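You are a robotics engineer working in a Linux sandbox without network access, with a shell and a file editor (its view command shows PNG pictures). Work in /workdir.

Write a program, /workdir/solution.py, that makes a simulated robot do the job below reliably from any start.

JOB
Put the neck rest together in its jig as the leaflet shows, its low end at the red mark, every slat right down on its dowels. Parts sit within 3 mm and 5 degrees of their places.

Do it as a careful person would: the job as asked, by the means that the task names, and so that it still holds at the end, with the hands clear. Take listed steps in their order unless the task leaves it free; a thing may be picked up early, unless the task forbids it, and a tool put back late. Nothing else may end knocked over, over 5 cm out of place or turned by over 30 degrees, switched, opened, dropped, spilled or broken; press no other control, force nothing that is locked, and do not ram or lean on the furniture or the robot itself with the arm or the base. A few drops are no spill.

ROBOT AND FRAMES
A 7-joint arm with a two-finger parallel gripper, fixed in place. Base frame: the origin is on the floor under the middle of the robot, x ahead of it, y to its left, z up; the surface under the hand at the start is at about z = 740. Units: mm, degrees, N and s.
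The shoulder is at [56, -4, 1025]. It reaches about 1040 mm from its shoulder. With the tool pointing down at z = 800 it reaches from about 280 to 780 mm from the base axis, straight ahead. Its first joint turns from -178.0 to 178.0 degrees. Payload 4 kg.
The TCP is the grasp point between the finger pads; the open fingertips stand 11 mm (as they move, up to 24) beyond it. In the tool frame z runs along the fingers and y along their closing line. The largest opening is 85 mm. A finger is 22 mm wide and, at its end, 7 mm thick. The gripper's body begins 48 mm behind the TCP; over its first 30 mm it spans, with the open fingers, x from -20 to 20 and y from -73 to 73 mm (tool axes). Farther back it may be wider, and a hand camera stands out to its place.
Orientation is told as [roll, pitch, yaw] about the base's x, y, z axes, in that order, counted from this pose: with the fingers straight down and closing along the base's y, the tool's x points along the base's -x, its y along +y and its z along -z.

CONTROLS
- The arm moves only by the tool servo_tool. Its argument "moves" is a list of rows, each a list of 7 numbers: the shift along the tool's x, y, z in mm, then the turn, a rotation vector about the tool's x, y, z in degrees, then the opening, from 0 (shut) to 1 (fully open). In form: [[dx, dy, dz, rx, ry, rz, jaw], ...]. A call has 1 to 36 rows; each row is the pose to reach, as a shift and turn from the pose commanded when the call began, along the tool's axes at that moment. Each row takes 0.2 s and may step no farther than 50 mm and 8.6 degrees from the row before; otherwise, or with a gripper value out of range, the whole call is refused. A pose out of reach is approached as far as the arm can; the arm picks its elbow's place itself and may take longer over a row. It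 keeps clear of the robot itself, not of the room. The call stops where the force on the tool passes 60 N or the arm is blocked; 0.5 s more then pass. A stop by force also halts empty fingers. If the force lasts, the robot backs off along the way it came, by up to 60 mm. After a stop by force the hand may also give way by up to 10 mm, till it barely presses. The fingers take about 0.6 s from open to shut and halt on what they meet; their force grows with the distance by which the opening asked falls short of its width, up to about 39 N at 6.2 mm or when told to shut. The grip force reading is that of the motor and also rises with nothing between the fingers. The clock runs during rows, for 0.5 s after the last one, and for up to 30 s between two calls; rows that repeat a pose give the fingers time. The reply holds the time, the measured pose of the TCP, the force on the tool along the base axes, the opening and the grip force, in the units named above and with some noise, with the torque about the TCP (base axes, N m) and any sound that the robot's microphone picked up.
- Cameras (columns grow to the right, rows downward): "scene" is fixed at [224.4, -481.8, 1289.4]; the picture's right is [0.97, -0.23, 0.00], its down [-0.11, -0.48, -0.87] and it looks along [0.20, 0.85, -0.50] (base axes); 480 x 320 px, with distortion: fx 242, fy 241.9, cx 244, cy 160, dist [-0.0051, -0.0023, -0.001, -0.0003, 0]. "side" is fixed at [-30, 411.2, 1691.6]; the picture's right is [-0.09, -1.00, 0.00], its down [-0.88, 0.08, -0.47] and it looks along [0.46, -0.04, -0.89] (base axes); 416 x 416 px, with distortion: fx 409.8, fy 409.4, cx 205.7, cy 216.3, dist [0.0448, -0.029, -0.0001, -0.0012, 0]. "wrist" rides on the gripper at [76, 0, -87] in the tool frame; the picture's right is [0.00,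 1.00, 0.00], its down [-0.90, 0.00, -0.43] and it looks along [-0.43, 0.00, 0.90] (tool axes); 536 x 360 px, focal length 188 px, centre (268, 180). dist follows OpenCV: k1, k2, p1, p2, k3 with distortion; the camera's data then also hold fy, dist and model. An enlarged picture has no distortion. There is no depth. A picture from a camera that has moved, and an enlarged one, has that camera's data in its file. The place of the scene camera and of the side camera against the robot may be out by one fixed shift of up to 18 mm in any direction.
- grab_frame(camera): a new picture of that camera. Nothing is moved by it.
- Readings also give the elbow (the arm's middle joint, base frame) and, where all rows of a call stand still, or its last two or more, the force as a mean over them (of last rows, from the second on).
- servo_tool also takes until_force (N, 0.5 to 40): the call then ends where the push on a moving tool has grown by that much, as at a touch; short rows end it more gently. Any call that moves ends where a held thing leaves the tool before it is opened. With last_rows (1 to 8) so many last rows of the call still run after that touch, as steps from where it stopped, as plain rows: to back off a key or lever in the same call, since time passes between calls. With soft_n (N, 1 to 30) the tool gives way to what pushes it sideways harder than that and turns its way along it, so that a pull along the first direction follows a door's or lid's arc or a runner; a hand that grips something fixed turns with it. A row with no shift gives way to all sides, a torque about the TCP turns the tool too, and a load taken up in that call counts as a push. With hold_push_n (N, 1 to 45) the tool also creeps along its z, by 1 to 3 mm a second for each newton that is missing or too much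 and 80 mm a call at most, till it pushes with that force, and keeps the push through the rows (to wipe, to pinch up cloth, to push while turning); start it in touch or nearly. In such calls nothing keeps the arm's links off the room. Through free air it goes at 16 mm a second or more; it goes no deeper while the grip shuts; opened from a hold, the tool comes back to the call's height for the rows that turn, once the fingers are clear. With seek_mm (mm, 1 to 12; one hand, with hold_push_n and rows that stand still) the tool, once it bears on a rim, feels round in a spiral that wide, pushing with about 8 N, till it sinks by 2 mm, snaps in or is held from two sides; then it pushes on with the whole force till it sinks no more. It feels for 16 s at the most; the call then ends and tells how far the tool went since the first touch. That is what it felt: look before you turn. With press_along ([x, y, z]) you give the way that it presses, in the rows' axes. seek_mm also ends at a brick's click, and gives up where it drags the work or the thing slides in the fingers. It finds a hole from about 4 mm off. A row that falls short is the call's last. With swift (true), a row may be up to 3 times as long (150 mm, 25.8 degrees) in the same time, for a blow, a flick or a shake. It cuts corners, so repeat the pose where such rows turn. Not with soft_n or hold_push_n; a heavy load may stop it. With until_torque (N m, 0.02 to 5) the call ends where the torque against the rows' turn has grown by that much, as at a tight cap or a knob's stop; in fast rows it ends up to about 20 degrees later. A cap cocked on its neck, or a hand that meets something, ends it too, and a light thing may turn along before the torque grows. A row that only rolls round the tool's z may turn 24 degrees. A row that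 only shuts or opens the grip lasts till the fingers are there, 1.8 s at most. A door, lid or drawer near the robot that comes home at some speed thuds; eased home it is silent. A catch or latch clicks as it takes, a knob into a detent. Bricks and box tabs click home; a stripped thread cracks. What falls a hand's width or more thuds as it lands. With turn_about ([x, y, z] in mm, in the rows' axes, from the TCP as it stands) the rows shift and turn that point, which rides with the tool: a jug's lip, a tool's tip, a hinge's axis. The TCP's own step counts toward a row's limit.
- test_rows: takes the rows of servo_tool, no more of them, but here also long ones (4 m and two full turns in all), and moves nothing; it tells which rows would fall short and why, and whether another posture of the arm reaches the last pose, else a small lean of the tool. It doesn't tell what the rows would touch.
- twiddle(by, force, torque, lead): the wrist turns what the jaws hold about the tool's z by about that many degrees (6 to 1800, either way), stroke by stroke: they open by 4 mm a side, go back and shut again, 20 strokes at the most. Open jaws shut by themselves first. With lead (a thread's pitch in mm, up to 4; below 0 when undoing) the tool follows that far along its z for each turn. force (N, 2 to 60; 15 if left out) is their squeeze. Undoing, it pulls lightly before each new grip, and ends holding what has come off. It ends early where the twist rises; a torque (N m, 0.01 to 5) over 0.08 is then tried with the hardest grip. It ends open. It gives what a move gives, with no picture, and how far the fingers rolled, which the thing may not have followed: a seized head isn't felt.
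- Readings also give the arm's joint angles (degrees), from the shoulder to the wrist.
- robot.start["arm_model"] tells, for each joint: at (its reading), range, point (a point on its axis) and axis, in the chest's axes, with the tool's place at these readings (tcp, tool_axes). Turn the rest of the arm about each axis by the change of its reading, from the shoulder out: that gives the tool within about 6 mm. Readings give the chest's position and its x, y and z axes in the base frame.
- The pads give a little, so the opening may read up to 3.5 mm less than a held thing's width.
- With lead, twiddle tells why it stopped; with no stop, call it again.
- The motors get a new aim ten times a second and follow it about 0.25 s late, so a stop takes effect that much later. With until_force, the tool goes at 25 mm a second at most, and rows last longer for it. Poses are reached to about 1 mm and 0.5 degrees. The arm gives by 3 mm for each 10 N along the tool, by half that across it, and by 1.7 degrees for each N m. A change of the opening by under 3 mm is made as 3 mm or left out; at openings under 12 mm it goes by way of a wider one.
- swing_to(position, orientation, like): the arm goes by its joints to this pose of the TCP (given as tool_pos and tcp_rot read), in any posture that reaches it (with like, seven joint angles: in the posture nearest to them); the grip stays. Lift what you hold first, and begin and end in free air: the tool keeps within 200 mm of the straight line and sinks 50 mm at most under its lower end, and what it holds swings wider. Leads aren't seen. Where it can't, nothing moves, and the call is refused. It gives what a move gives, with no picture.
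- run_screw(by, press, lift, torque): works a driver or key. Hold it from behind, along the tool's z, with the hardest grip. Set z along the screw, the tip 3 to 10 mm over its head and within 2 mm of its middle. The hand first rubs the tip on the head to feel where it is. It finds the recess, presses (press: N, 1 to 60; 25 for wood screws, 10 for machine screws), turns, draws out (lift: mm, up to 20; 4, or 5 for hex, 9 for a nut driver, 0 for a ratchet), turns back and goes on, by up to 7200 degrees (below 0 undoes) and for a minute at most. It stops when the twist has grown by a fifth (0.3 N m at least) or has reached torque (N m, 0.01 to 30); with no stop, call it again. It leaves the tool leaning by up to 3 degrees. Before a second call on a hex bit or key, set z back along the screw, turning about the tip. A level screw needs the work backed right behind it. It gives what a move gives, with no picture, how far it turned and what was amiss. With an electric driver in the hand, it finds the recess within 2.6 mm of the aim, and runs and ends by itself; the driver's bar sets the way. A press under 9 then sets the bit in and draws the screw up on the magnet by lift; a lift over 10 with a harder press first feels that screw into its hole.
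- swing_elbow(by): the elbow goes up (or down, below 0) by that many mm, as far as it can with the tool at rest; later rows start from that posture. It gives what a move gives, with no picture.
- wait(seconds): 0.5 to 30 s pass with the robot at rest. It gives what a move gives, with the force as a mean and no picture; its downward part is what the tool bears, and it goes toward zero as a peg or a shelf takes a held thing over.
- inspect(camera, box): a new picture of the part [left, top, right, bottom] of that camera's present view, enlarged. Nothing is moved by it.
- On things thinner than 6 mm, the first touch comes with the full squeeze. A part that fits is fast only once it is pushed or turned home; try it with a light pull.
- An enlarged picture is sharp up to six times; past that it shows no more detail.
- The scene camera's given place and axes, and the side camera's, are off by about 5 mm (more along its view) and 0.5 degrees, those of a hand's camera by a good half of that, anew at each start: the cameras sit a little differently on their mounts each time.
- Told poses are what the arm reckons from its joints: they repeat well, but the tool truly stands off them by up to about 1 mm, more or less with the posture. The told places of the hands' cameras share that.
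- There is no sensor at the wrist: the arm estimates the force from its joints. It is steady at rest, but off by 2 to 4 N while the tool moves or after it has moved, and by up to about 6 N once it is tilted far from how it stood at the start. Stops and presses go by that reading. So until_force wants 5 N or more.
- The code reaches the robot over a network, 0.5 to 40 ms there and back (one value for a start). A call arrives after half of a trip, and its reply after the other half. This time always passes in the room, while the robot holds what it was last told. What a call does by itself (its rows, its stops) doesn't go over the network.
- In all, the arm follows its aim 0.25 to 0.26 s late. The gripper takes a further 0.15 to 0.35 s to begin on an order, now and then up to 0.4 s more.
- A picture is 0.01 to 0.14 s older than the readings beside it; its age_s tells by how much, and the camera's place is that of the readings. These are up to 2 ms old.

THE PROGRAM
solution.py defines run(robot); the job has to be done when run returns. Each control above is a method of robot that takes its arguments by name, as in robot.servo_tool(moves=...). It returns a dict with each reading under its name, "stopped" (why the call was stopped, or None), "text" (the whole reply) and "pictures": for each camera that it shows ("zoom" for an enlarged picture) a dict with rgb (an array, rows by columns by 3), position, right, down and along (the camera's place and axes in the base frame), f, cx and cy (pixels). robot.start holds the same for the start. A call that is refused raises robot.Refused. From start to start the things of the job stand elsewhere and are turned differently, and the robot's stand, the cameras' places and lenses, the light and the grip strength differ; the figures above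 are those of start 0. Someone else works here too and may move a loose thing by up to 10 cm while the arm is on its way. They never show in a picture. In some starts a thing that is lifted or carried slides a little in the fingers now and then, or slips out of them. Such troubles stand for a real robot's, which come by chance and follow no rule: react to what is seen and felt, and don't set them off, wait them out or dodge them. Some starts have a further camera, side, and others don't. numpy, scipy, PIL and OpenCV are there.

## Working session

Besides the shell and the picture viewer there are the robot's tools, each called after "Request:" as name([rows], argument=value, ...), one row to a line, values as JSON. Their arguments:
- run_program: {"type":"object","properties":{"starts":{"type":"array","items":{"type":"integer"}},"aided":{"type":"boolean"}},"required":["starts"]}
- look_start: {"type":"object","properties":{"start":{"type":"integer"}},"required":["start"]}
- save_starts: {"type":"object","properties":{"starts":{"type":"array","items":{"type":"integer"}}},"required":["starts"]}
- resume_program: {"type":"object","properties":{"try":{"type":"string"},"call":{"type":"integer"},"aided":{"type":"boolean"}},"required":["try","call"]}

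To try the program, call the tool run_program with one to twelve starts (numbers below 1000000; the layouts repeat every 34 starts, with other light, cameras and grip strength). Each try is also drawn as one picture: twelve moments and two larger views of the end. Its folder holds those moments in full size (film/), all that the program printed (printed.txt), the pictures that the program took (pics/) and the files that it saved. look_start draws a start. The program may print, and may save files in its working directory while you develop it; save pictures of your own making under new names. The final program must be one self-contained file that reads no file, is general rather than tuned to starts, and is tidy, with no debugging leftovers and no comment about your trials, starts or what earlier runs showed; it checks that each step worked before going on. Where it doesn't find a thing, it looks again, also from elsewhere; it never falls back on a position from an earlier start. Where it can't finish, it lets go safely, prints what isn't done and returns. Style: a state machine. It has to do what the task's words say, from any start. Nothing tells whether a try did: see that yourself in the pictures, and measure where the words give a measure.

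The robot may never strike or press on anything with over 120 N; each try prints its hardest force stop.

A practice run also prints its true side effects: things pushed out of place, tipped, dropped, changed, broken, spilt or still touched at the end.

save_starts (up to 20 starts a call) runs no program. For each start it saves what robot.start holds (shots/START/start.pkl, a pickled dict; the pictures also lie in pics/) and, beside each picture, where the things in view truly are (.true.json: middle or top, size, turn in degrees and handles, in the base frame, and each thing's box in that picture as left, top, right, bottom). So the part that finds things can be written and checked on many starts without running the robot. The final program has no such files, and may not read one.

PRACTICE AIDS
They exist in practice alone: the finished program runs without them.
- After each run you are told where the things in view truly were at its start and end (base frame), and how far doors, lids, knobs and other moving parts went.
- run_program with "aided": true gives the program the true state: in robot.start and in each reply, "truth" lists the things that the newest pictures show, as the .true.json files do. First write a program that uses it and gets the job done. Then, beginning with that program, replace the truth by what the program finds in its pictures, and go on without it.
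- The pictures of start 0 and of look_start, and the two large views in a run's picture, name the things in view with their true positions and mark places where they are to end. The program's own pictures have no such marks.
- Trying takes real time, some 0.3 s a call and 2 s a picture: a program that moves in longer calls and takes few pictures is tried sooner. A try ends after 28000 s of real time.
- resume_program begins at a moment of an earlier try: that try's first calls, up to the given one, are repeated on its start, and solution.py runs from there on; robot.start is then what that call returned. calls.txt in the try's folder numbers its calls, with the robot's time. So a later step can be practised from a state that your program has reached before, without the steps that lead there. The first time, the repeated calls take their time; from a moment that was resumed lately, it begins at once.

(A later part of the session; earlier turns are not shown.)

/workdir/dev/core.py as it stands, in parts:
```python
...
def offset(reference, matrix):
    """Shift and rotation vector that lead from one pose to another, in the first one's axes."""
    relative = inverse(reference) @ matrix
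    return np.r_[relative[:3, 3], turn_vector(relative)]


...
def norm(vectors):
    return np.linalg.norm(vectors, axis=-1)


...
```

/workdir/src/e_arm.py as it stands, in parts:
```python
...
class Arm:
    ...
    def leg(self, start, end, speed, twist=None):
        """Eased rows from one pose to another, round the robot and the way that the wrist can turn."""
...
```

```bash
cd /workdir && ls -la . src dev runs && cat src/a_head.py src/b_geom.py
```

```text
.:
total 72
drwxr-xr-x  9 agent agent  4096 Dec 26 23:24 .
drwxr-xr-x 22 root  root   4096 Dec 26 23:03 ..
drwxr-xr-x  2 agent agent  4096 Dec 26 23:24 dev
-rw-r--r--  1 agent agent   618 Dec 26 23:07 mont.py
drwxr-xr-x  2 agent agent  4096 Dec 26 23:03 pics
drwxr-xr-x  7 agent agent  4096 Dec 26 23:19 runs
drwxr-xr-x 36 agent agent  4096 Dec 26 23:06 shots
-rw-r--r--  1 agent agent 29674 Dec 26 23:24 solution.py
drwxr-xr-x  2 agent agent  4096 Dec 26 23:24 src
drwxr-xr-x  3 agent agent  4096 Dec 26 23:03 start0
drwxr-xr-x  2 agent agent  4096 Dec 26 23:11 view

dev:
total 80
drwxr-xr-x 2 agent agent  4096 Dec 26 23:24 .
drwxr-xr-x 9 agent agent  4096 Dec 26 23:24 ..
-rw-r--r-- 1 agent agent   224 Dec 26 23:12 c5.npy
-rw-r--r-- 1 agent agent  1519 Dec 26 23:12 cal0.py
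-rw-r--r-- 1 agent agent  1117 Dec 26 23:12 cal1.py
-rw-r--r-- 1 agent agent  4452 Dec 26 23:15 cheekfit.py
-rw-r--r-- 1 agent agent 27649 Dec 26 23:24 core.py
-rw-r--r-- 1 agent agent   817 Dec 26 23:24 footer.py
-rw-r--r-- 1 agent agent  1920 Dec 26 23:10 lib0.py
-rw-r--r-- 1 agent agent   618 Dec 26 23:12 mont.py
-rw-r--r-- 1 agent agent   947 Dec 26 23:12 orth.py
-rw-r--r-- 1 agent agent  1208 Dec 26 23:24 survey_main.py
-rw-r--r-- 1 agent agent   519 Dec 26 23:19 truth.py

runs:
total 28
drwxr-xr-x 7 agent agent 4096 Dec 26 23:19 .
drwxr-xr-x 9 agent agent 4096 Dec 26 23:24 ..
drwxr-xr-x 4 agent agent 4096 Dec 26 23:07 003_start0
drwxr-xr-x 4 agent agent 4096 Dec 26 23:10 004_start5
drwxr-xr-x 4 agent agent 4096 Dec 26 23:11 005_start5
drwxr-xr-x 4 agent agent 4096 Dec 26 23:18 006_start5
drwxr-xr-x 4 agent agent 4096 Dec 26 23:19 007_start0

src:
total 44
drwxr-xr-x 2 agent agent  4096 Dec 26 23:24 .
drwxr-xr-x 9 agent agent  4096 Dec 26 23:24 ..
-rw-r--r-- 1 agent agent   492 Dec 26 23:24 a_head.py
-rw-r--r-- 1 agent agent 11654 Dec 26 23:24 b_geom.py
-rw-r--r-- 1 agent agent  9022 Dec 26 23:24 c_view.py
-rw-r--r-- 1 agent agent  6481 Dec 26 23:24 e_arm.py
"""Assemble the neck rest in its jig: two stretchers, two cheeks, seven slats.

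Everything is found with the hand's camera, whose mounting is first calibrated on the jig.
Poses are 4 x 4 matrices in the base frame (mm). A part's frame has x along its length
(a cheek's points to its high end), z up, and its origin in the middle of its underside.
"""
from dataclasses import dataclass
from itertools import product

import cv2
import numpy as np
from scipy.spatial.transform import Rotation

# ----------------------------------------------------------------------------- poses

X, Y, Z = np.eye(3)
TOOL_DOWN = np.diag([-1.0, 1.0, -1.0])


def pose(position=(0, 0, 0), rotation=np.eye(3)):
    matrix = np.eye(4)
    matrix[:3, :3], matrix[:3, 3] = rotation, position
    return matrix


def turn(vector):
    return Rotation.from_rotvec(vector, degrees=True).as_matrix()


def turn_vector(rotation):
    return Rotation.from_matrix(rotation[:3, :3]).as_rotvec(degrees=True)


def level_pose(x, y, z, yaw):
    return pose((x, y, z), turn(Z * yaw))


def nudge(delta):
    """The pose for a shift (mm) and a rotation vector (degrees)."""
    return pose(delta[:3], turn(delta[3:]))


def shifted(matrix, shift):
    return pose(matrix[:3, 3] + shift, matrix[:3, :3])


def inverse(matrix):
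    return pose(-matrix[:3, 3] @ matrix[:3, :3], matrix[:3, :3].T)


def apply(matrix, points):
    return np.asarray(points, float) @ matrix[:3, :3].T + matrix[:3, 3]


def offset(reference, matrix):
    """Shift and rotation vector that lead from one pose to another, in the first one's axes."""
    relative = inverse(reference) @ matrix
    return np.r_[relative[:3, 3], turn_vector(relative)]


def wrap(angle):
    return (angle + 180) % 360 - 180


def bearing(vector):
    return np.degrees(np.arctan2(vector[1], vector[0]))


def norm(vectors):
    return np.linalg.norm(vectors, axis=-1)


def unit(vectors):
    vectors = np.asarray(vectors, float)
    return vectors / np.maximum(norm(vectors), 1e-9)[..., None]


def hand_axes(yaw, lean):
    """Fingers down, camera towards yaw, and the wrist leaning away from the camera's side."""
    return turn(Z * (yaw + 180)) @ TOOL_DOWN @ turn(Y * lean)


def box_corners(xs, ys, zs):
    return np.array(list(product(xs, ys, zs)), float)


# ----------------------------------------------------------------------------- the kit

PLATE = (104.0, 139.0, 12.0)       # the jig's half depth, half width and thickness
SLOT_X, NOTCH_Y = 70.0, 100.0      # where stretchers and cheeks sit in the jig
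FACET, FACET_SLOPES = 40.0, np.array([4.0, 10.0, 16.0, 22.0, 22.0, 12.0, 0.0])
DOWEL_RADIUS, DOWEL_LENGTH = 4.0, 15.0
SLAT_COLOURS = ("pale", "dark", "pale", "pale", "pale", "dark", "pale")   # from the low end

CHEEK_X = np.r_[0, np.cumsum(FACET * np.cos(np.radians(FACET_SLOPES)))]
CHEEK_X -= CHEEK_X[-1] / 2
CHEEK_Z = 32.0 + np.r_[0, np.cumsum(FACET * np.sin(np.radians(FACET_SLOPES)))]
DOWELS = [pose((x, 0, z), turn(-Y * slope)) for x, z, slope in
          zip((CHEEK_X[1:] + CHEEK_X[:-1]) / 2, (CHEEK_Z[1:] + CHEEK_Z[:-1]) / 2, FACET_SLOPES)]

SHARP, ROUNDED, INNER = 0, 1, 2    # an edge shows always, only as outline, or only with both faces


class Outline:
    """Points on a thing's edges, each with its tangent and the normals of its two faces."""

    def __init__(self):
        self.samples = np.zeros((0, 13))

    def add(self, point, tangent, first, second, sort):
        self.samples = np.vstack([self.samples, np.r_[point, unit(tangent), unit(first), unit(second), sort]])

    def line(self, start, end, first, second, sort=SHARP, spacing=6.0):
        start, end = np.array(start, float), np.array(end, float)
        count = max(2, round(norm(end - start) / spacing))
        for share in (np.arange(count) + 0.75) / (count + 0.5):
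            self.add(start + share * (end - start), end - start, first, second, sort)

    def ring(self, frame, radius, height, first, second, sort=SHARP, count=12):
        """A circle about a frame's z; its faces' normals are given as (outward, upward)."""
        axis = frame[:3, 2]
        for angle in np.arange(count) * 360 / count:
            out = frame[:3, :3] @ turn(Z * angle) @ X
            self.add(frame[:3, 3] + radius * out + height * axis, np.cross(axis, out),
                     first[0] * out + first[1] * axis, second[0] * out + second[1] * axis, sort)

    def facing(self, eye):
        """Points and tangents of the edges that face an eye at this place."""
        sight = eye - self.samples[:, :3]
        first = (sight * self.samples[:, 6:9]).sum(1) > 0
        second = (sight * self.samples[:, 9:12]).sum(1) > 0
        shown = np.choose(self.samples[:, 12].astype(int), [first | second, first ^ second, first & second])
        return self.samples[shown, :3], self.samples[shown, 3:6]

    def contains(self, points, margin=0.0):
        return np.zeros(points.shape[:-1], bool)


class Board(Outline):
    """A wooden part: a side profile (x, z, anticlockwise) of even thickness."""

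    def __init__(self, profile, thickness, chamfer, grip_x=0.0):
        super().__init__()
        self.profile = np.array(profile, float)
        self.half_length, self.height = self.profile.max(0)
        self.thickness, self.grip_x, self.dowels = thickness, grip_x, []
        corners = np.insert(self.profile, 1, 0, axis=1)
        runs = unit(np.roll(corners, -1, 0) - corners)
        normals = np.cross(Y, runs)
        half = Y * thickness / 2
        for k, (start, end) in enumerate(zip(corners, np.roll(corners, -1, 0))):
            for side in (-1, 1):
                if normals[k, 2] > 0.5:
                    bevel, sunk, inset = normals[k] + side * Y, -chamfer * normals[k], -chamfer * side * Y
                    self.line(start + side * half + sunk, end + side * half + sunk, side * Y, bevel)
                    self.line(start + side * half + inset, end + side * half + inset, bevel, normals[k], ROUNDED)
                else:
                    self.line(start + side * half, end + side * half, side * Y, normals[k])
            if runs[k] @ runs[k - 1] < 0.8:
                sort = INNER if runs[k] @ normals[k - 1] > 0 else SHARP
                self.line(start - half, start + half, normals[k - 1], normals[k], sort, spacing=2.5)
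        upper = np.flatnonzero(normals[:, 2] > 0.5)[::-1]
        lower = np.flatnonzero(normals[:, 2] < -0.5)
        self.top_line = np.array([self.profile[(k + i) % len(corners)] for k in upper for i in (1, 0)]).T
        self.foot_line = np.array([self.profile[(k + i) % len(corners)] for k in lower for i in (0, 1)]).T

    def top(self, x):
        return np.interp(x, *self.top_line)

    def drill(self, x):
        frame = pose((x, 0, self.height))
        self.ring(frame, 4.3, -1.2, (-1, 1), (-1, 0), count=16)
        self.ring(frame, 5.5, 0.0, (0, 1), (-1, 1), ROUNDED, count=16)

    def add_dowel(self, frame):
        self.dowels.append(frame)
        self.height = max(self.height, apply(frame, Z * DOWEL_LENGTH)[2])
        self.ring(frame, DOWEL_RADIUS, 0.0, (0, 1), (1, 0), INNER)
        self.ring(frame, DOWEL_RADIUS, DOWEL_LENGTH - 1.4, (1, 0), (1, 1))
        self.ring(frame, DOWEL_RADIUS - 1.4, DOWEL_LENGTH, (1, 1), (0, 1), ROUNDED)
        for angle in range(0, 360, 20):
            out, before, after = (frame[:3, :3] @ turn(Z * (angle + a)) @ X for a in (0, -10, 10))
            foot = frame[:3, 3] + DOWEL_RADIUS * out
            self.line(foot, foot + frame[:3, 2] * (DOWEL_LENGTH - 1.4), before, after, ROUNDED, spacing=4)

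    def distance(self, points):
        """Roughly how far points (in the part's frame) lie from the wood; below 0 inside it."""
        x, y, z = np.moveaxis(points, -1, 0)
        gaps = np.stack([abs(x) - self.half_length, abs(y) - self.thickness / 2,
                         np.maximum(z - self.top(x), np.interp(x, *self.foot_line) - z)], -1)
        nearest = norm(np.maximum(gaps, 0)) + np.minimum(gaps.max(-1), 0)
        for frame in self.dowels:
            local = apply(inverse(frame), points)
            nearest = np.minimum(nearest, np.maximum(norm(local[..., :2]) - DOWEL_RADIUS,
                                                     abs(local[..., 2] - DOWEL_LENGTH / 2) - DOWEL_LENGTH / 2))
        return nearest

    def contains(self, points, margin=0.0):
        return self.distance(points) < margin

    @property
    def corners(self):
        return box_corners((-self.half_length, self.half_length),
                           (-self.thickness / 2, self.thickness / 2), (0, self.height))


def make_stretcher():
    notches = [(x + dx, z) for x in (NOTCH_Y, -NOTCH_Y) for dx, z in ((10.5, 28), (10.5, 14), (-10.5, 14), (-10.5, 28))]
    return Board([(-125, 0), (125, 0), (125, 28), *notches, (-125, 28)], 16.0, 0.8)


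def make_cheek():
    notches = [(x + dx, z) for x in (-SLOT_X, SLOT_X) for dx, z in ((-8.5, 0), (-8.5, 14), (8.5, 14), (8.5, 0))]
    cheek = Board([(CHEEK_X[0], 0), *notches, (CHEEK_X[-1], 0), *zip(CHEEK_X[::-1], CHEEK_Z[::-1])],
                  20.0, 0.5, grip_x=25.0)
    for frame in DOWELS:
        cheek.add_dowel(frame)
    return cheek


def make_slat():
    slat = Board([(-140, 0), (140, 0), (140, 15), (-140, 15)], 29.0, 1.2)
    for x in (-NOTCH_Y, NOTCH_Y):
        slat.drill(x)
    return slat


def make_jig():
    """The plate's rim, its screws and the red mark; the origin is the middle of its top."""
    jig = Outline()
    depth, width, thickness = PLATE
    for a, b in product((-1, 1), (-1, 1)):
        jig.ring(pose((96.0 * a, 131.0 * b, 0)), 4.0, 0.4, Z[1:], Z[1:], count=16)
    for side, (z, face) in product((-1, 1), ((0, Z), (-thickness, -Z))):
        jig.line((side * depth, -width, z), (side * depth, width, z), face, side * X, ROUNDED, spacing=12)
        jig.line((-48, side * width, z), (48, side * width, z), face, side * Y, ROUNDED, spacing=8)
    jig.line((-85, -35, 0.2), (-85, 35, 0.2), Z, Z)
    for side in (-1, 1):
        jig.line((-103, 35 * side, 0.2), (-85, 35 * side, 0.2), Z, Z, spacing=3)
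    return jig


STRETCHER, CHEEK, SLAT, JIG = make_stretcher(), make_cheek(), make_slat(), make_jig()
SHAPES = {"stretcher": STRETCHER, "cheek": CHEEK, "pale": SLAT, "dark": SLAT}
JIG_CORNERS = box_corners((-PLATE[0], PLATE[0]), (-PLATE[1], PLATE[1]), (0,))


@dataclass(eq=False)
class Part:
    kind: str
    pose: np.ndarray

    @property
    def shape(self):
        return SHAPES[self.kind]

    @property
    def corners(self):
        return apply(self.pose, self.shape.corners)

    def distance(self, points):
        return self.shape.distance(apply(inverse(self.pose), points))


# ----------------------------------------------------------------------------- the hand

MAX_OPENING = 85.0
CAMERA_IN_TOOL = pose((76.3, 0, -87), np.array([[0, 1, 0], [-0.9026, 0, -0.4305], [-0.4305, 0, 0.9026]]).T)


def fingertip_depth(opening):
    return np.interp(opening, (0, 17, 29, 45, 65, 85), (24.3, 24.1, 23.5, 21.8, 17.8, 11.0))


def hand_blocks(opening):
    """Corners of blocks (tool frame) that enclose the fingers and their links, then the body."""
    gap, tip = opening / 2, fingertip_depth(opening)
    blocks = []
    for side in (-1, 1):
        blocks += [box_corners((-11, 11), (side * gap, side * (gap + 7.5)), (tip - 38, tip)),
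                   box_corners((-7, 7), (side * gap, side * (gap + 13.5)), (tip - 43, tip - 6)),
                   np.array([(x, side * y, z) for x in (-17, 17) for y, z in
                             ((gap, tip - 42), (gap + 31, tip - 46), (7, -78), (70, -70))])]
    return blocks + [box_corners((-20, 20), (-42, 42), (-90, -49))]


def hand_points(opening):
    """Points all over the hand and its camera (tool frame), for checks of clearance."""
    blocks = hand_blocks(opening) + [box_corners((62, 98), (-22, 22), (-118, -82)),
                                     box_corners((-57, -30), (-20, 20), (-122, -84))]
    shares = np.array([[np.prod([s if bit else 1 - s for s, bit in zip(at, bits)])
                        for bits in product((0, 1), repeat=3)] for at in product((0, 0.5, 1), repeat=3)])
    return np.vstack([shares @ block for block in blocks])
```

```bash
cd /workdir && cat src/c_view.py src/e_arm.py dev/survey_main.py dev/footer.py dev/truth.py
```

```text
# ----------------------------------------------------------------------------- pictures

class View:
    """A picture and its camera; mount corrects the told place of the hand's camera."""

    def __init__(self, picture, mount=np.eye(4), opening=None):
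        self.told = pose(picture["position"], np.column_stack([picture[k] for k in ("right", "down", "along")]))
        self.mount = mount
        self.focal = picture["f"]
        self.centre = np.array([picture["cx"], picture["cy"]]) - 0.5
        self.colour = np.log(picture["rgb"].astype(np.float32) + 20)
        self.open = np.ones(self.colour.shape[:2], np.uint8)
        if opening is not None:
            for block in hand_blocks(opening):
                pixels = self.project(apply(self.tool, block))
                cv2.fillConvexPoly(self.open, cv2.convexHull(np.round(pixels).astype(np.int32)), 0)
            self.open = cv2.erode(self.open, np.ones((2 * round(self.focal / 60) + 1,) * 2, np.uint8))
        self.open[:3] = self.open[-3:] = self.open[:, :3] = self.open[:, -3:] = 0

    @property
    def camera(self):
        return self.told @ self.mount

    @property
    def eye(self):
        return self.camera[:3, 3]

    @property
    def tool(self):
        return self.told @ inverse(CAMERA_IN_TOOL)

    def project(self, points):
        local = apply(inverse(self.camera), points)
        return local[..., :2] / np.maximum(local[..., 2:], 1.0) * self.focal + self.centre

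    def sample(self, image, pixels, interpolation=cv2.INTER_LINEAR):
        """An image's values at an array of pixel places."""
        grid = np.clip(pixels, -9999, 9999).astype(np.float32).reshape(len(pixels), -1, 2)
        values = cv2.remap(image, grid, None, interpolation, borderMode=cv2.BORDER_REPLICATE)
        return values.reshape(pixels.shape[:-1] + image.shape[2:])

    def shows(self, pixels):
        return self.sample(self.open, pixels, cv2.INTER_NEAREST) > 0


class Edges:
    """The edges of a thing that a view should show, and the contrast found across each."""

    STEP = 0.5           # pixels between samples across an edge
    FAINT = 0.035        # the least contrast that counts as an edge

    def __init__(self, view, shape, place, reach, others=()):
        eye = apply(inverse(place), view.eye)
        points, tangents = shape.facing(eye)
        rays = points[:, None] + unit(eye - points)[:, None] * np.geomspace(1.5, 110, 14)[:, None]
        hidden = shape.contains(rays, -0.3).any(1)
        for other in others:
            hidden |= (other.distance(apply(place, rays)) < -0.3).any(1)
        pixels = view.project(apply(place, points))
        keep = ~hidden & view.shows(pixels)
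        self.view, self.points, self.pixels = view, points[keep], pixels[keep]
        self.count = keep.sum()
        if not self.count:
            return
        along = unit(view.project(apply(place, self.points + 0.1 * tangents[keep])) - self.pixels)
        self.across = along[:, ::-1] * (1, -1)
        self.scale = apply(inverse(view.camera) @ place, self.points)[:, 2] / view.focal    # mm per pixel
        half = int(min(reach / self.scale.min(), 60) / self.STEP) + 6
        steps = np.arange(-half, half + 1) * self.STEP
        grid = (self.pixels[:, None, None] + steps[:, None, None] * self.across[:, None, None]
                + np.array([-1.0, 0.0, 1.0])[:, None] * along[:, None, None])
        colours = view.sample(view.colour, grid, cv2.INTER_CUBIC).mean(2)
        self.contrast = norm(colours[:, 4:] - colours[:, :-4]) * view.shows(grid[:, 2:-2, 1])
        self.steps = steps[2:-2]

    def nearest(self, reach):
        """For each edge point the offset (mm) of the likeliest edge near it, and a weight."""
        before, middle, after = self.contrast[:, :-2], self.contrast[:, 1:-1], self.contrast[:, 2:]
        spread = np.maximum(reach, 1.2 * self.scale)[:, None]
        merit = (np.sqrt(middle) * ((middle >= before) & (middle > after) & (middle > self.FAINT))
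                 * np.maximum(1 - (self.steps[1:-1] * self.scale[:, None] / (1.5 * spread)) ** 2, 0))
        rows, best = np.arange(self.count), merit.argmax(1)
        a, b, c = before[rows, best], middle[rows, best], after[rows, best]
        fine = np.clip(0.5 * (a - c) / np.minimum(a - 2 * b + c, -1e-6), -0.5, 0.5)
        return (self.steps[1:-1][best] + fine * self.STEP) * self.scale, (merit.max(1) > 0) * b / (b + 0.15)

    def motion(self, place):
        """How far (mm) the points would move across their edges if the thing had this pose."""
        return ((self.view.project(apply(place, self.points)) - self.pixels) * self.across).sum(1) * self.scale


def robust_step(slopes, gaps, weights, reach, spread, so_far):
    """One weighted least-squares step that plays down outliers and heeds a prior spread."""
    prior = 1 / np.maximum(spread, 1e-4) ** 2
    step = np.zeros(len(spread))
    for width in (1.0, 0.6, 0.4, 0.3):
        trust = 4 * weights / (1 + ((gaps - slopes @ step) / (width * reach)) ** 2) ** 2
        step = np.linalg.solve(slopes.T @ (slopes * trust[:, None]) + np.diag(prior),
                               slopes.T @ (trust * gaps) - prior * so_far)
    return step


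def fit(shape, place, views, spread, reaches=(3.0, 2.0, 1.2, 0.8), others=()):
    """Move a thing's pose till its edges lie on those in the views.

    spread tells how far the pose may be out, along and about the thing's own axes.
    """
    delta = np.zeros(6)
    for reach in reaches:
        now = place @ nudge(delta)
        edges = [e for e in (Edges(view, shape, now, 1.5 * reach, others) for view in views) if e.count]
        if not edges:
            break
        gaps, weights = np.hstack([e.nearest(reach) for e in edges])
        slopes = np.array([np.hstack([e.motion(place @ nudge(delta + 0.01 * axis)) for e in edges])
                           for axis in np.eye(6)]).T / 0.01
        delta += robust_step(slopes, gaps, weights, reach, np.array(spread, float), delta)
    return place @ nudge(delta)


def agreement(shape, place, views, others=()):
    """The shares of a thing's lengthwise and of its crosswise edges that the views bear out."""
    hits, crosswise = [np.zeros(0)], [np.zeros(0, bool)]
    for edges in (Edges(view, shape, place, 3.0, others) for view in views):
        if edges.count:
            gaps, weights = edges.nearest(1.5)
            hits.append((abs(gaps) < np.maximum(0.7, 0.8 * edges.scale)) * np.minimum(weights / 0.4, 1))
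            crosswise.append(abs(edges.motion(place @ pose(X))) > 0.4)
    hits, crosswise = np.hstack(hits), np.hstack(crosswise)
    return tuple(hits[which].sum() / max(which.sum(), 8) for which in (~crosswise, crosswise))


def calibrate(views, jig):
    """Fit the jig's pose and the camera's mounting together; returns both."""
    spread = np.array([5, 5, 8, 1, 1, 1, 50, 50, 50, 0, 0, 20.0])
    delta = np.zeros(12)

    def arrange(values):
        for view in views:
            view.mount = nudge(values[:6])
        return jig @ nudge(values[6:])

    for reach in (10.0, 7.0, 5.0, 3.5, 2.5, 1.8, 1.5, 1.5):
        edges = [e for e in (Edges(view, JIG, arrange(delta), 1.5 * reach) for view in views) if e.count]
        gaps, weights = np.hstack([e.nearest(reach) for e in edges])
        slopes = np.array([np.hstack([e.motion(arrange(delta + 0.01 * axis)) for e in edges])
                           for axis in np.eye(12)]).T / 0.01
        delta += robust_step(slopes, gaps, weights, reach, spread, delta)
    return arrange(delta), nudge(delta[:6])


def find_jig(view, height):
    """The jig's rough pose from a red bar at the rim of a green plate, with a score; or None."""
    cell, span = 3.0, 900.0
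    xs = np.arange(-span, span, cell)
    grid = np.stack([*np.meshgrid(xs, xs), np.full((len(xs),) * 2, height)], -1)
    pixels = view.project(grid)
    colour, shown = view.sample(view.colour, pixels), view.shows(pixels)
    redness = colour[..., 0] - colour[..., 1]
    count, labels = cv2.connectedComponents(((redness > 0.55) & shown).astype(np.uint8))
    plate = np.array(list(product(np.linspace(-70, 95, 12), np.linspace(-125, 125, 16), [0])))
    rim = np.array([(x, y, 0) for x in (-120, 120) for y in np.linspace(-125, 125, 16)])
    best = None
    for label in range(1, count):
        bar = grid[labels == label]
        if not 600 < len(bar) * cell ** 2 < 2600:
            continue
        for yaw in range(0, 360, 2):
            place = pose(bar.mean(0), turn(Z * yaw)) @ pose(94 * X)
            inner, outer = (view.project(apply(place, points)) for points in (plate, rim))
            if view.shows(inner).mean() > 0.6 and view.shows(outer).mean() > 0.4:
                greens = [(view.sample(view.colour, p) @ (-1, 1, 0))[view.shows(p)] for p in (inner, outer)]
                score = greens[0].mean() - greens[1].mean() - 0.004 * apply(inverse(place), bar)[:, 0].std()
                if score > 0.1 and (best is None or score > best[1]):
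                    best = place, score
    return best


# ----------------------------------------------------------------------------- the arm

WRIST_LENGTH = 309.5                 # from the wrist's centre to the TCP
WRIST_REACH = (285.0, 720.0)         # how near and how far the wrist's centre may be from the shoulder


class Trouble(Exception):
    """A step did not go as planned."""


class Arm:
    """Motions and pictures; every move is planned from the measured pose."""

    def __init__(self, robot):
        self.robot = robot
        self.reading = robot.start
        self.jaw = robot.start["gripper_width"]
        self.mount = np.eye(4)
        joints = robot.start["arm_model"]["point"]
        self.shoulder = np.array(robot.start["chest position"]) + (*joints[0][:2], joints[1][2])

    @property
    def pose(self):
        turned = Rotation.from_euler("xyz", self.reading["tcp_rot"], degrees=True).as_matrix()
        return pose(self.reading["tool_pos"], turned @ TOOL_DOWN)

    @property
    def opening(self):
        return self.reading["gripper_width"]

    @property
    def force(self):
        return np.array(self.reading.get("mean force", self.reading["contact_force"]))

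    def azimuth(self, place):
        return bearing(place[:3, 3] - self.shoulder)

    def twist(self, place):
        """How far the camera's side is turned from pointing straight away from the robot."""
        return wrap(bearing(place[:3, 0]) - self.azimuth(place))

    def reaches(self, place):
        span = norm(apply(place, -WRIST_LENGTH * Z) - self.shoulder)
        return WRIST_REACH[0] < span < WRIST_REACH[1] and abs(self.twist(place)) < 140

    def send(self, poses, **options):
        """Run through poses, given as if the tool stood just where it was told to; True if not stopped."""
        start, jaw = self.pose, float(np.clip(self.jaw / MAX_OPENING, 0, 1))
        self.reading = self.robot.servo_tool(moves=[[*offset(start, p).tolist(), jaw] for p in poses], **options)
        return self.reading["stopped"] is None

    def leg(self, start, end, speed, twist=None):
        """Eased rows from one pose to another, round the robot and the way that the wrist can turn."""
        swing = wrap(self.azimuth(end) - self.azimuth(start))
        yaw = swing + self.twist(end) - (self.twist(start) if twist is None else twist)
        rest = turn_vector(start[:3, :3].T @ turn(-Z * yaw) @ end[:3, :3])
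        first, last = start[:3, 3] - self.shoulder, turn(-Z * swing) @ (end[:3, 3] - self.shoulder)
        length = norm(last - first) + np.radians(abs(swing)) * norm(first[:2])
        count = int(np.ceil(1.3 * max(length / speed, (abs(yaw) + norm(rest)) / 7.0, 0.5)))
        rows = []
        for share in np.arange(1, count + 1) / count:
            share = 0.45 * share + 0.55 * share ** 2 * (3 - 2 * share)
            rows.append(pose(self.shoulder + turn(Z * swing * share) @ (first + share * (last - first)),
                             turn(Z * yaw * share) @ start[:3, :3] @ turn(rest * share)))
        return rows

    def follow(self, rows):
        """Run rows through free air, in as few calls as they allow."""
        while rows:
            start, count = self.pose, 1
            while count < min(len(rows), 34) and norm(turn_vector(inverse(start) @ rows[count])) < 100:
                count += 1
            batch, rows = rows[:count], rows[count:]
            finished = self.send(batch + batch[-1:] * (0 if rows else 2))
            miss = offset(batch[-1], self.pose)
            if not finished or norm(miss[:3]) > 8 or norm(miss[3:]) > 3:
                raise Trouble(f"a move fell short ({self.reading['stopped'] or 'out of reach or blocked'})")
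            if rows:
                rows = self.leg(self.pose, rows[0], 45.0)[:-1] * (norm(offset(self.pose, rows[0])[3:]) > 8) + rows

    def move(self, *places, speed=40.0):
        stops = [self.pose, *places]
        self.follow([row for a, b in zip(stops, stops[1:]) for row in self.leg(a, b, speed)])

    def unwind(self):
        """Turn the camera to the far side of the hand, towards the middle of the last joint's range."""
        start = self.pose
        angles = self.reading["joint angles"]
        twist = angles[6] + wrap(self.twist(start) - angles[6])
        self.follow(self.leg(start, pose(start[:3, 3], hand_axes(self.azimuth(start), 0)), 40.0, twist))

    def settle(self, place, within=0.35):
        """Trim the pose with small moves till it is as exact as the arm gets."""
        for _ in range(4):
            miss = offset(place, self.pose)
            if norm(miss[:3]) < within and norm(miss[3:]) < 0.6 * within:
                return
            self.move(place)

    def set_jaw(self, opening):
        self.jaw = opening
        self.send([self.pose] * 4)

    def look(self, points=None, margin=15.0):
        """A picture from the hand, enlarged as far as it still holds these points."""
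        if points is not None:
            whole = self.robot.start["pictures"]["wrist"]
            size = np.array(whole["rgb"].shape[1::-1])
            local = apply(inverse(self.pose @ CAMERA_IN_TOOL), points)
            depth = np.maximum(local[:, 2:], 20)
            low = np.clip(((local[:, :2] - margin) / depth * whole["f"]).min(0) + size / 2, 0, size)
            high = np.clip(((local[:, :2] + margin) / depth * whole["f"]).max(0) + size / 2, 0, size)
            half = size / 2 * max(((high - low) / size).max(), 1 / 6)
            if half[0] < 0.45 * size[0]:
                middle = np.clip((low + high) / 2, half, size - half)
                box = [int(v) for v in (*(middle - half), *(middle + half))]
                return View(self.robot.inspect(camera="wrist", box=box)["pictures"]["zoom"], self.mount, self.opening)
        return View(self.robot.grab_frame(camera="wrist")["pictures"]["wrist"], self.mount, self.opening)

    def viewpoint(self, target, yaw, lean, distance):
        """A pose in reach, near the one asked for, that shows a target well above the fingers."""
        sight = turn(-Y * 8) @ Z
        for pull, more in sorted(product(range(0, 50, 8), range(-25, 26, 5)), key=lambda c: 1.5 * c[0] + abs(c[1])):
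            outward = turn(Z * bearing(target - self.shoulder)) @ Y
            axes = turn(-outward * pull) @ hand_axes(yaw, lean + more)
            place = pose(target - axes @ (sight * distance + CAMERA_IN_TOOL[:3, 3]), axes)
            if self.reaches(place):
                return place
        raise Trouble("no viewpoint is in reach")


def run(robot):
    np.set_printoptions(precision=2,suppress=True,linewidth=200)
    arm=Arm(robot)
    found=[f for f in (find_jig(View(p,opening=85 if k=='wrist' else None),752.) for k,p in robot.start['pictures'].items()) if f]
    print([(f[0][:3,3],bearing(f[0][:3,0]),f[1]) for f in found])
    jig=max(found,key=lambda f:f[1])[0]
    arm.unwind()
    yaw=bearing(jig[:3,0])
    arm.move(arm.viewpoint(jig[:3,3],yaw,15,330))
    v=arm.look(); jig=find_jig(v,752.)[0]; yaw=bearing(jig[:3,0]); print(jig[:3,3],yaw)
    views=[v]
    for dy,lean,dist in [(0,35,270),(-85,20,300),(-70,-15,290),(0,-15,290),(70,-15,290),(85,20,300),(0,10,230)]:
        arm.move(arm.viewpoint(jig[:3,3],yaw+dy,lean,dist)); views.append(arm.look(apply(jig,JIG_CORNERS)))
        print(offset(arm.pose@CAMERA_IN_TOOL,views[-1].told),arm.reading['joint angles'])
    jig,arm.mount=calibrate(views,jig)
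    print('jig',jig[:3,3],bearing(jig[:3,0]),offset(np.eye(4),arm.mount),agreement(JIG,jig,views))
    for y in (-440,-250,250,440):
        arm.move(arm.viewpoint(apply(jig,(10,y,0)),yaw,15,380))
        arm.look(apply(jig,box_corners((-190,210),(y-250,y+250),(0,))),0)
    print(robot.test_rows(moves=[[600,0,0,0,0,0,1]]))


# ---- development recorder (not part of the program)
import pickle as _pickle, time as _time, traceback as _tb
class _Rec:
    def __init__(s, robot):
        s._r = robot; s.start = robot.start; s.Refused = robot.Refused; s.log = [('start', {}, robot.start)]
    def __getattr__(s, name):
        f = getattr(s._r, name)
        def call(**kw):
            r = f(**kw); s.log.append((name, kw, r)); return r
        return call
_run = run
def run(robot):
    rec = _Rec(robot)
    try:
        _run(rec)
    finally:
        import cv2 as _cv
        out = []
        for n, kw, r in rec.log:
            r = dict(r); r['pictures'] = {k: {**p, 'rgb': _cv.imencode('.png', p['rgb'])[1]} for k, p in r.get('pictures', {}).items()}
            out.append((n, kw, r))
        _pickle.dump(out, open('rec.pkl', 'wb'))
import json,glob,numpy as np
def truth(s):
    th={}
    for f in glob.glob(f'/workdir/shots/{s%34}/pics/*.true.json'):
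        for t in json.load(open(f))['things']: th[(t['name'],tuple(t['centre']))]=t
    out=[]
    for t in th.values():
        k=t['name']
        kind='cheek' if 'cheek' in k else 'stretcher' if 'stret' in k else 'pale' if 'pale' in k else 'dark' if 'dark' in k else 'leaflet'
        out.append((kind,np.array(t['centre'][:2]),t['yaw']+(90 if kind in('cheek','leaflet') else 0)))
    return out
```

Request:
run_program(starts=[1,6,9])

```text
start 1: the program crashed; ended at 4 s after 1 calls; force stops 0; side effects: none; picture: runs/008_start1/film.png
truly, at the start (base frame, mm): notched stretcher middle [475.0, 372.0, 754.0], turned 1.0 degrees; notched stretcher middle [552.0, 406.0, 754.0], turned 0.0 degrees; dowelled cheek middle [493.0, 592.0, 793.0], turned -94.0 degrees; dowelled cheek middle [597.0, 666.0, 793.0], turned -92.0 degrees; pale drilled slat middle [516.0, 18.0, 747.0], turned -4.0 degrees; dark drilled slat middle [520.0, -167.0, 747.0], turned 0.0 degrees; pale drilled slat middle [553.0, -45.0, 747.0], turned 2.0 degrees; pale drilled slat middle [480.0, -105.0, 747.0], turned 2.0 degrees; pale drilled slat middle [509.0, 486.0, 747.0], turned 0.0 degrees; dark drilled slat middle [520.0, 541.0, 747.0], turned 0.0 degrees; pale drilled slat middle [650.0, -272.0, 747.0], turned 21.0 degrees
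truly, at the end (base frame, mm): notched stretcher middle [475.0, 372.0, 754.0], turned 1.0 degrees; notched stretcher middle [552.0, 406.0, 754.0], turned 0.0 degrees; dowelled cheek middle [493.0, 592.0, 793.0], turned -94.0 degrees; dowelled cheek middle [597.0, 666.0, 793.0], turned -92.0 degrees; pale drilled slat middle [516.0, 18.0, 747.0], turned -4.0 degrees; dark drilled slat middle [520.0, -167.0, 747.0], turned 0.0 degrees; pale drilled slat middle [553.0, -45.0, 747.0], turned 2.0 degrees; pale drilled slat middle [480.0, -105.0, 747.0], turned 2.0 degrees; pale drilled slat middle [509.0, 486.0, 747.0], turned 0.0 degrees; dark drilled slat middle [520.0, 541.0, 747.0], turned 0.0 degrees; pale drilled slat middle [650.0, -272.0, 747.0], turned 21.0 degrees
[(array([520.83, 180.97, 752.  ]), np.float64(-1.9999999999999918), np.float64(0.1954794314126983)), (array([524.22, 197.39, 752.  ]), np.float64(0.0), np.float64(0.1989894752637462)), (array([516.73, 201.14, 752.  ]), np.float64(-1.9999999999999918), np.float64(0.2053452771071464))]
Traceback (most recent call last):
  File "solution.py", line 641, in run
    _run(rec)
    ~~~~^^^^^
  File "solution.py", line 611, in run
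    arm.unwind()
    ~~~~~~~~~~^^
  File "solution.py", line 563, in unwind
    self.follow(self.leg(start, pose(start[:3, 3], hand_axes(self.azimuth(start), 0)), 40.0, twist))
    ~~~~~~~~~~~^^^^^^^^^^^^^^^^^^^^^^^^^^^^^^^^^^^^^^^^^^^^^^^^^^^^^^^^^^^^^^^^^^^^^^^^^^^^^^^^^^^^^
  File "solution.py", line 552, in follow
    rows = self.leg(self.pose, rows[0], 45.0)[:-1] * (norm(offset(self.pose, rows[0])[3:]) > 8) + rows
           ~~~~~~~~~~~~~~~~~~~~~~~~~~~~~~~~~~~~~~~~^~~~~~~~~~~~~~~~~~~~~~~~~~~~~~~~~~~~~~~~~~~~
TypeError: can't multiply sequence by non-int of type 'numpy.bool'

start 6: the program crashed; ended at 4 s after 1 calls; force stops 0; side effects: none; picture: runs/008_start6/film.png
truly, at the start (base frame, mm): notched stretcher middle [490.0, 522.0, 754.0], turned 39.0 degrees; notched stretcher middle [389.0, 525.0, 754.0], turned 45.0 degrees; dowelled cheek middle [255.0, 590.0, 793.0], turned -46.0 degrees; dowelled cheek middle [284.0, 698.0, 793.0], turned -40.0 degrees; pale drilled slat middle [657.0, 192.0, 747.0], turned 50.0 degrees; dark drilled slat middle [824.0, 100.0, 747.0], turned 43.0 degrees; pale drilled slat middle [729.0, 163.0, 747.0], turned 47.0 degrees; pale drilled slat middle [776.0, 132.0, 747.0], turned 47.0 degrees; pale drilled slat middle [360.0, 560.0, 747.0], turned 43.0 degrees; dark drilled slat middle [303.0, 573.0, 747.0], turned 45.0 degrees; pale drilled slat middle [921.0, 59.0, 747.0], turned -134.0 degrees
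truly, at the end (base frame, mm): notched stretcher middle [490.0, 522.0, 754.0], turned 39.0 degrees; notched stretcher middle [389.0, 525.0, 754.0], turned 45.0 degrees; dowelled cheek middle [255.0, 590.0, 793.0], turned -46.0 degrees; dowelled cheek middle [284.0, 698.0, 793.0], turned -40.0 degrees; pale drilled slat middle [657.0, 192.0, 747.0], turned 50.0 degrees; dark drilled slat middle [824.0, 100.0, 747.0], turned 43.0 degrees; pale drilled slat middle [729.0, 163.0, 747.0], turned 47.0 degrees; pale drilled slat middle [776.0, 132.0, 747.0], turned 47.0 degrees; pale drilled slat middle [360.0, 560.0, 747.0], turned 43.0 degrees; dark drilled slat middle [303.0, 573.0, 747.0], turned 45.0 degrees; pale drilled slat middle [921.0, 59.0, 747.0], turned -134.0 degrees
[(array([536.99, 355.02, 752.  ]), np.float64(46.0), np.float64(0.19170241392888876)), (array([547.9 , 330.94, 752.  ]), np.float64(42.0), np.float64(0.20798937254965863)), (array([531.2 , 335.15, 752.  ]), np.float64(46.0), np.float64(0.2044111282323277))]
Traceback (most recent call last):
  File "solution.py", line 641, in run
    _run(rec)
    ~~~~^^^^^
  File "solution.py", line 611, in run
    arm.unwind()
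    ~~~~~~~~~~^^
  File "solution.py", line 563, in unwind
    self.follow(self.leg(start, pose(start[:3, 3], hand_axes(self.azimuth(start), 0)), 40.0, twist))
    ~~~~~~~~~~~^^^^^^^^^^^^^^^^^^^^^^^^^^^^^^^^^^^^^^^^^^^^^^^^^^^^^^^^^^^^^^^^^^^^^^^^^^^^^^^^^^^^^
  File "solution.py", line 552, in follow
    rows = self.leg(self.pose, rows[0], 45.0)[:-1] * (norm(offset(self.pose, rows[0])[3:]) > 8) + rows
           ~~~~~~~~~~~~~~~~~~~~~~~~~~~~~~~~~~~~~~~~^~~~~~~~~~~~~~~~~~~~~~~~~~~~~~~~~~~~~~~~~~~~
TypeError: can't multiply sequence by non-int of type 'numpy.bool'

start 9: the program crashed; ended at 4 s after 1 calls; force stops 0; side effects: none; picture: runs/008_start9/film.png
truly, at the start (base frame, mm): notched stretcher middle [253.0, 519.0, 754.0], turned 43.0 degrees; notched stretcher middle [213.0, 541.0, 754.0], turned 42.0 degrees; dowelled cheek middle [122.0, 685.0, 793.0], turned -44.0 degrees; dowelled cheek middle [167.0, 787.0, 793.0], turned -44.0 degrees; pale drilled slat middle [552.0, 298.0, 747.0], turned 45.0 degrees; dark drilled slat middle [707.0, 199.0, 747.0], turned 45.0 degrees; pale drilled slat middle [582.0, 226.0, 747.0], turned 47.0 degrees; pale drilled slat middle [626.0, 198.0, 747.0], turned 46.0 degrees; pale drilled slat middle [194.0, 608.0, 747.0], turned 46.0 degrees; dark drilled slat middle [146.0, 638.0, 747.0], turned 45.0 degrees; pale drilled slat middle [723.0, 85.0, 747.0], turned 32.0 degrees
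truly, at the end (base frame, mm): notched stretcher middle [253.0, 519.0, 754.0], turned 43.0 degrees; notched stretcher middle [213.0, 541.0, 754.0], turned 42.0 degrees; dowelled cheek middle [122.0, 685.0, 793.0], turned -44.0 degrees; dowelled cheek middle [167.0, 787.0, 793.0], turned -44.0 degrees; pale drilled slat middle [552.0, 298.0, 747.0], turned 45.0 degrees; dark drilled slat middle [707.0, 199.0, 747.0], turned 45.0 degrees; pale drilled slat middle [582.0, 226.0, 747.0], turned 47.0 degrees; pale drilled slat middle [626.0, 198.0, 747.0], turned 46.0 degrees; pale drilled slat middle [194.0, 608.0, 747.0], turned 46.0 degrees; dark drilled slat middle [146.0, 638.0, 747.0], turned 45.0 degrees; pale drilled slat middle [723.0, 85.0, 747.0], turned 32.0 degrees
[(array([397.09, 411.71, 752.  ]), np.float64(43.99999999999999), np.float64(0.18025787682467662)), (array([412.72, 402.01, 752.  ]), np.float64(42.0), np.float64(0.1955375975046267)), (array([405.32, 413.18, 752.  ]), np.float64(43.99999999999999), np.float64(0.19709206648247982))]
Traceback (most recent call last):
  File "solution.py", line 641, in run
    _run(rec)
    ~~~~^^^^^
  File "solution.py", line 611, in run
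    arm.unwind()
    ~~~~~~~~~~^^
  File "solution.py", line 563, in unwind
    self.follow(self.leg(start, pose(start[:3, 3], hand_axes(self.azimuth(start), 0)), 40.0, twist))
    ~~~~~~~~~~~^^^^^^^^^^^^^^^^^^^^^^^^^^^^^^^^^^^^^^^^^^^^^^^^^^^^^^^^^^^^^^^^^^^^^^^^^^^^^^^^^^^^^
  File "solution.py", line 552, in follow
    rows = self.leg(self.pose, rows[0], 45.0)[:-1] * (norm(offset(self.pose, rows[0])[3:]) > 8) + rows
           ~~~~~~~~~~~~~~~~~~~~~~~~~~~~~~~~~~~~~~~~^~~~~~~~~~~~~~~~~~~~~~~~~~~~~~~~~~~~~~~~~~~~
TypeError: can't multiply sequence by non-int of type 'numpy.bool'
```

```bash
cd /workdir && python3 - <<'E'
s=open('src/e_arm.py').read()
old="""            if rows:
                rows = self.leg(self.pose, rows[0], 45.0)[:-1] * (norm(offset(self.pose, rows[0])[3:]) > 8) + rows
"""
new="""            rows = rows and batch[-1:] + rows
"""
assert old in s
open('src/e_arm.py','w').write(s.replace(old,new))
E
cat > mk.sh <<'E'
#!/bin/bash
# usage: mk.sh main.py [nofooter]
cd /workdir
cat src/[a-e]_*.py > dev/core.py
cat dev/core.py "$@" > solution.py
E
chmod +x mk.sh; ./mk.sh dev/survey_main.py dev/footer.py
```

```text
(no output)
```

Request:
run_program(starts=[1])

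```text
start 1: the program ran to its end; ended at 51 s after 27 calls; force stops 0; side effects: none; picture: runs/009_start1/film.png
truly, at the start (base frame, mm): notched stretcher middle [475.0, 372.0, 754.0], turned 1.0 degrees; notched stretcher middle [552.0, 406.0, 754.0], turned 0.0 degrees; dowelled cheek middle [493.0, 592.0, 793.0], turned -94.0 degrees; dowelled cheek middle [597.0, 666.0, 793.0], turned -92.0 degrees; pale drilled slat middle [516.0, 18.0, 747.0], turned -4.0 degrees; dark drilled slat middle [520.0, -167.0, 747.0], turned 0.0 degrees; pale drilled slat middle [553.0, -45.0, 747.0], turned 2.0 degrees; pale drilled slat middle [480.0, -105.0, 747.0], turned 2.0 degrees; pale drilled slat middle [509.0, 486.0, 747.0], turned 0.0 degrees; dark drilled slat middle [520.0, 541.0, 747.0], turned 0.0 degrees; pale drilled slat middle [650.0, -272.0, 747.0], turned 21.0 degrees
truly, at the end (base frame, mm): notched stretcher middle [475.0, 372.0, 754.0], turned 1.0 degrees; notched stretcher middle [552.0, 406.0, 754.0], turned 0.0 degrees; dowelled cheek middle [493.0, 592.0, 793.0], turned -94.0 degrees; dowelled cheek middle [597.0, 666.0, 793.0], turned -92.0 degrees; pale drilled slat middle [516.0, 18.0, 747.0], turned -4.0 degrees; dark drilled slat middle [520.0, -167.0, 747.0], turned 0.0 degrees; pale drilled slat middle [553.0, -45.0, 747.0], turned 2.0 degrees; pale drilled slat middle [480.0, -105.0, 747.0], turned 2.0 degrees; pale drilled slat middle [509.0, 486.0, 747.0], turned 0.0 degrees; dark drilled slat middle [520.0, 541.0, 747.0], turned 0.0 degrees; pale drilled slat middle [650.0, -272.0, 747.0], turned 21.0 degrees
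[(array([520.83, 180.97, 752.  ]), np.float64(-1.9999999999999918), np.float64(0.1954794314126983)), (array([524.22, 197.39, 752.  ]), np.float64(0.0), np.float64(0.1989894752637462)), (array([516.73, 201.14, 752.  ]), np.float64(-1.9999999999999918), np.float64(0.2053452771071464))]
[525.77 194.44 752.  ] -4.0000000000000195
[ 0.39  0.34 -0.25  0.01 -0.04 -0.03] [99.1, 29.4, 60.5, 138.3, 26.1, 3.3, -77.1]
[ 0.42 -0.49 -0.02 -0.03  0.    0.02] [60.8, 52.4, 48.4, 59.3, -18.1, 88.5, -110.8]
[ 0.75  0.24  0.19  0.01 -0.02  0.05] [32.4, 33.6, 34.7, 84.5, -34.3, 74.2, -64.2]
[ 0.36  0.52  0.47 -0.    0.03 -0.01] [28.2, 43.8, 21.1, 62.0, -18.2, 91.1, -13.0]
[-0.6   0.2   0.24 -0.02 -0.05 -0.04] [33.0, 41.1, 7.9, 65.3, 4.2, 85.5, 39.0]
[-0.55  0.21 -0.08  0.02 -0.02  0.05] [-5.7, 24.6, -5.5, 100.3, -21.5, 53.9, 94.4]
[ 0.35  0.39  0.33 -0.07 -0.04 -0.05] [50.7, 25.9, 28.0, 110.4, -11.6, 38.4, -21.4]
jig [524.93 199.03 752.49] -0.02544365861169723 [ 2.28 -0.41  0.62 -0.31 -0.15  0.07] (np.float64(0.946987951807229), np.float64(0.8753180661577609))
{'stopped': None, 'text': 'would fall short: row 1 (row 1: joint 4 at its end (1 is at the shoulder); short by 511.0 mm and 0.0 degrees; no clear posture reaches the last pose from here)', 'would fall short': 'row 1 (row 1: joint 4 at its end (1 is at the shoulder); short by 511.0 mm and 0.0 degrees; no clear posture reaches the last pose from here)', 'pictures': {}}
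```

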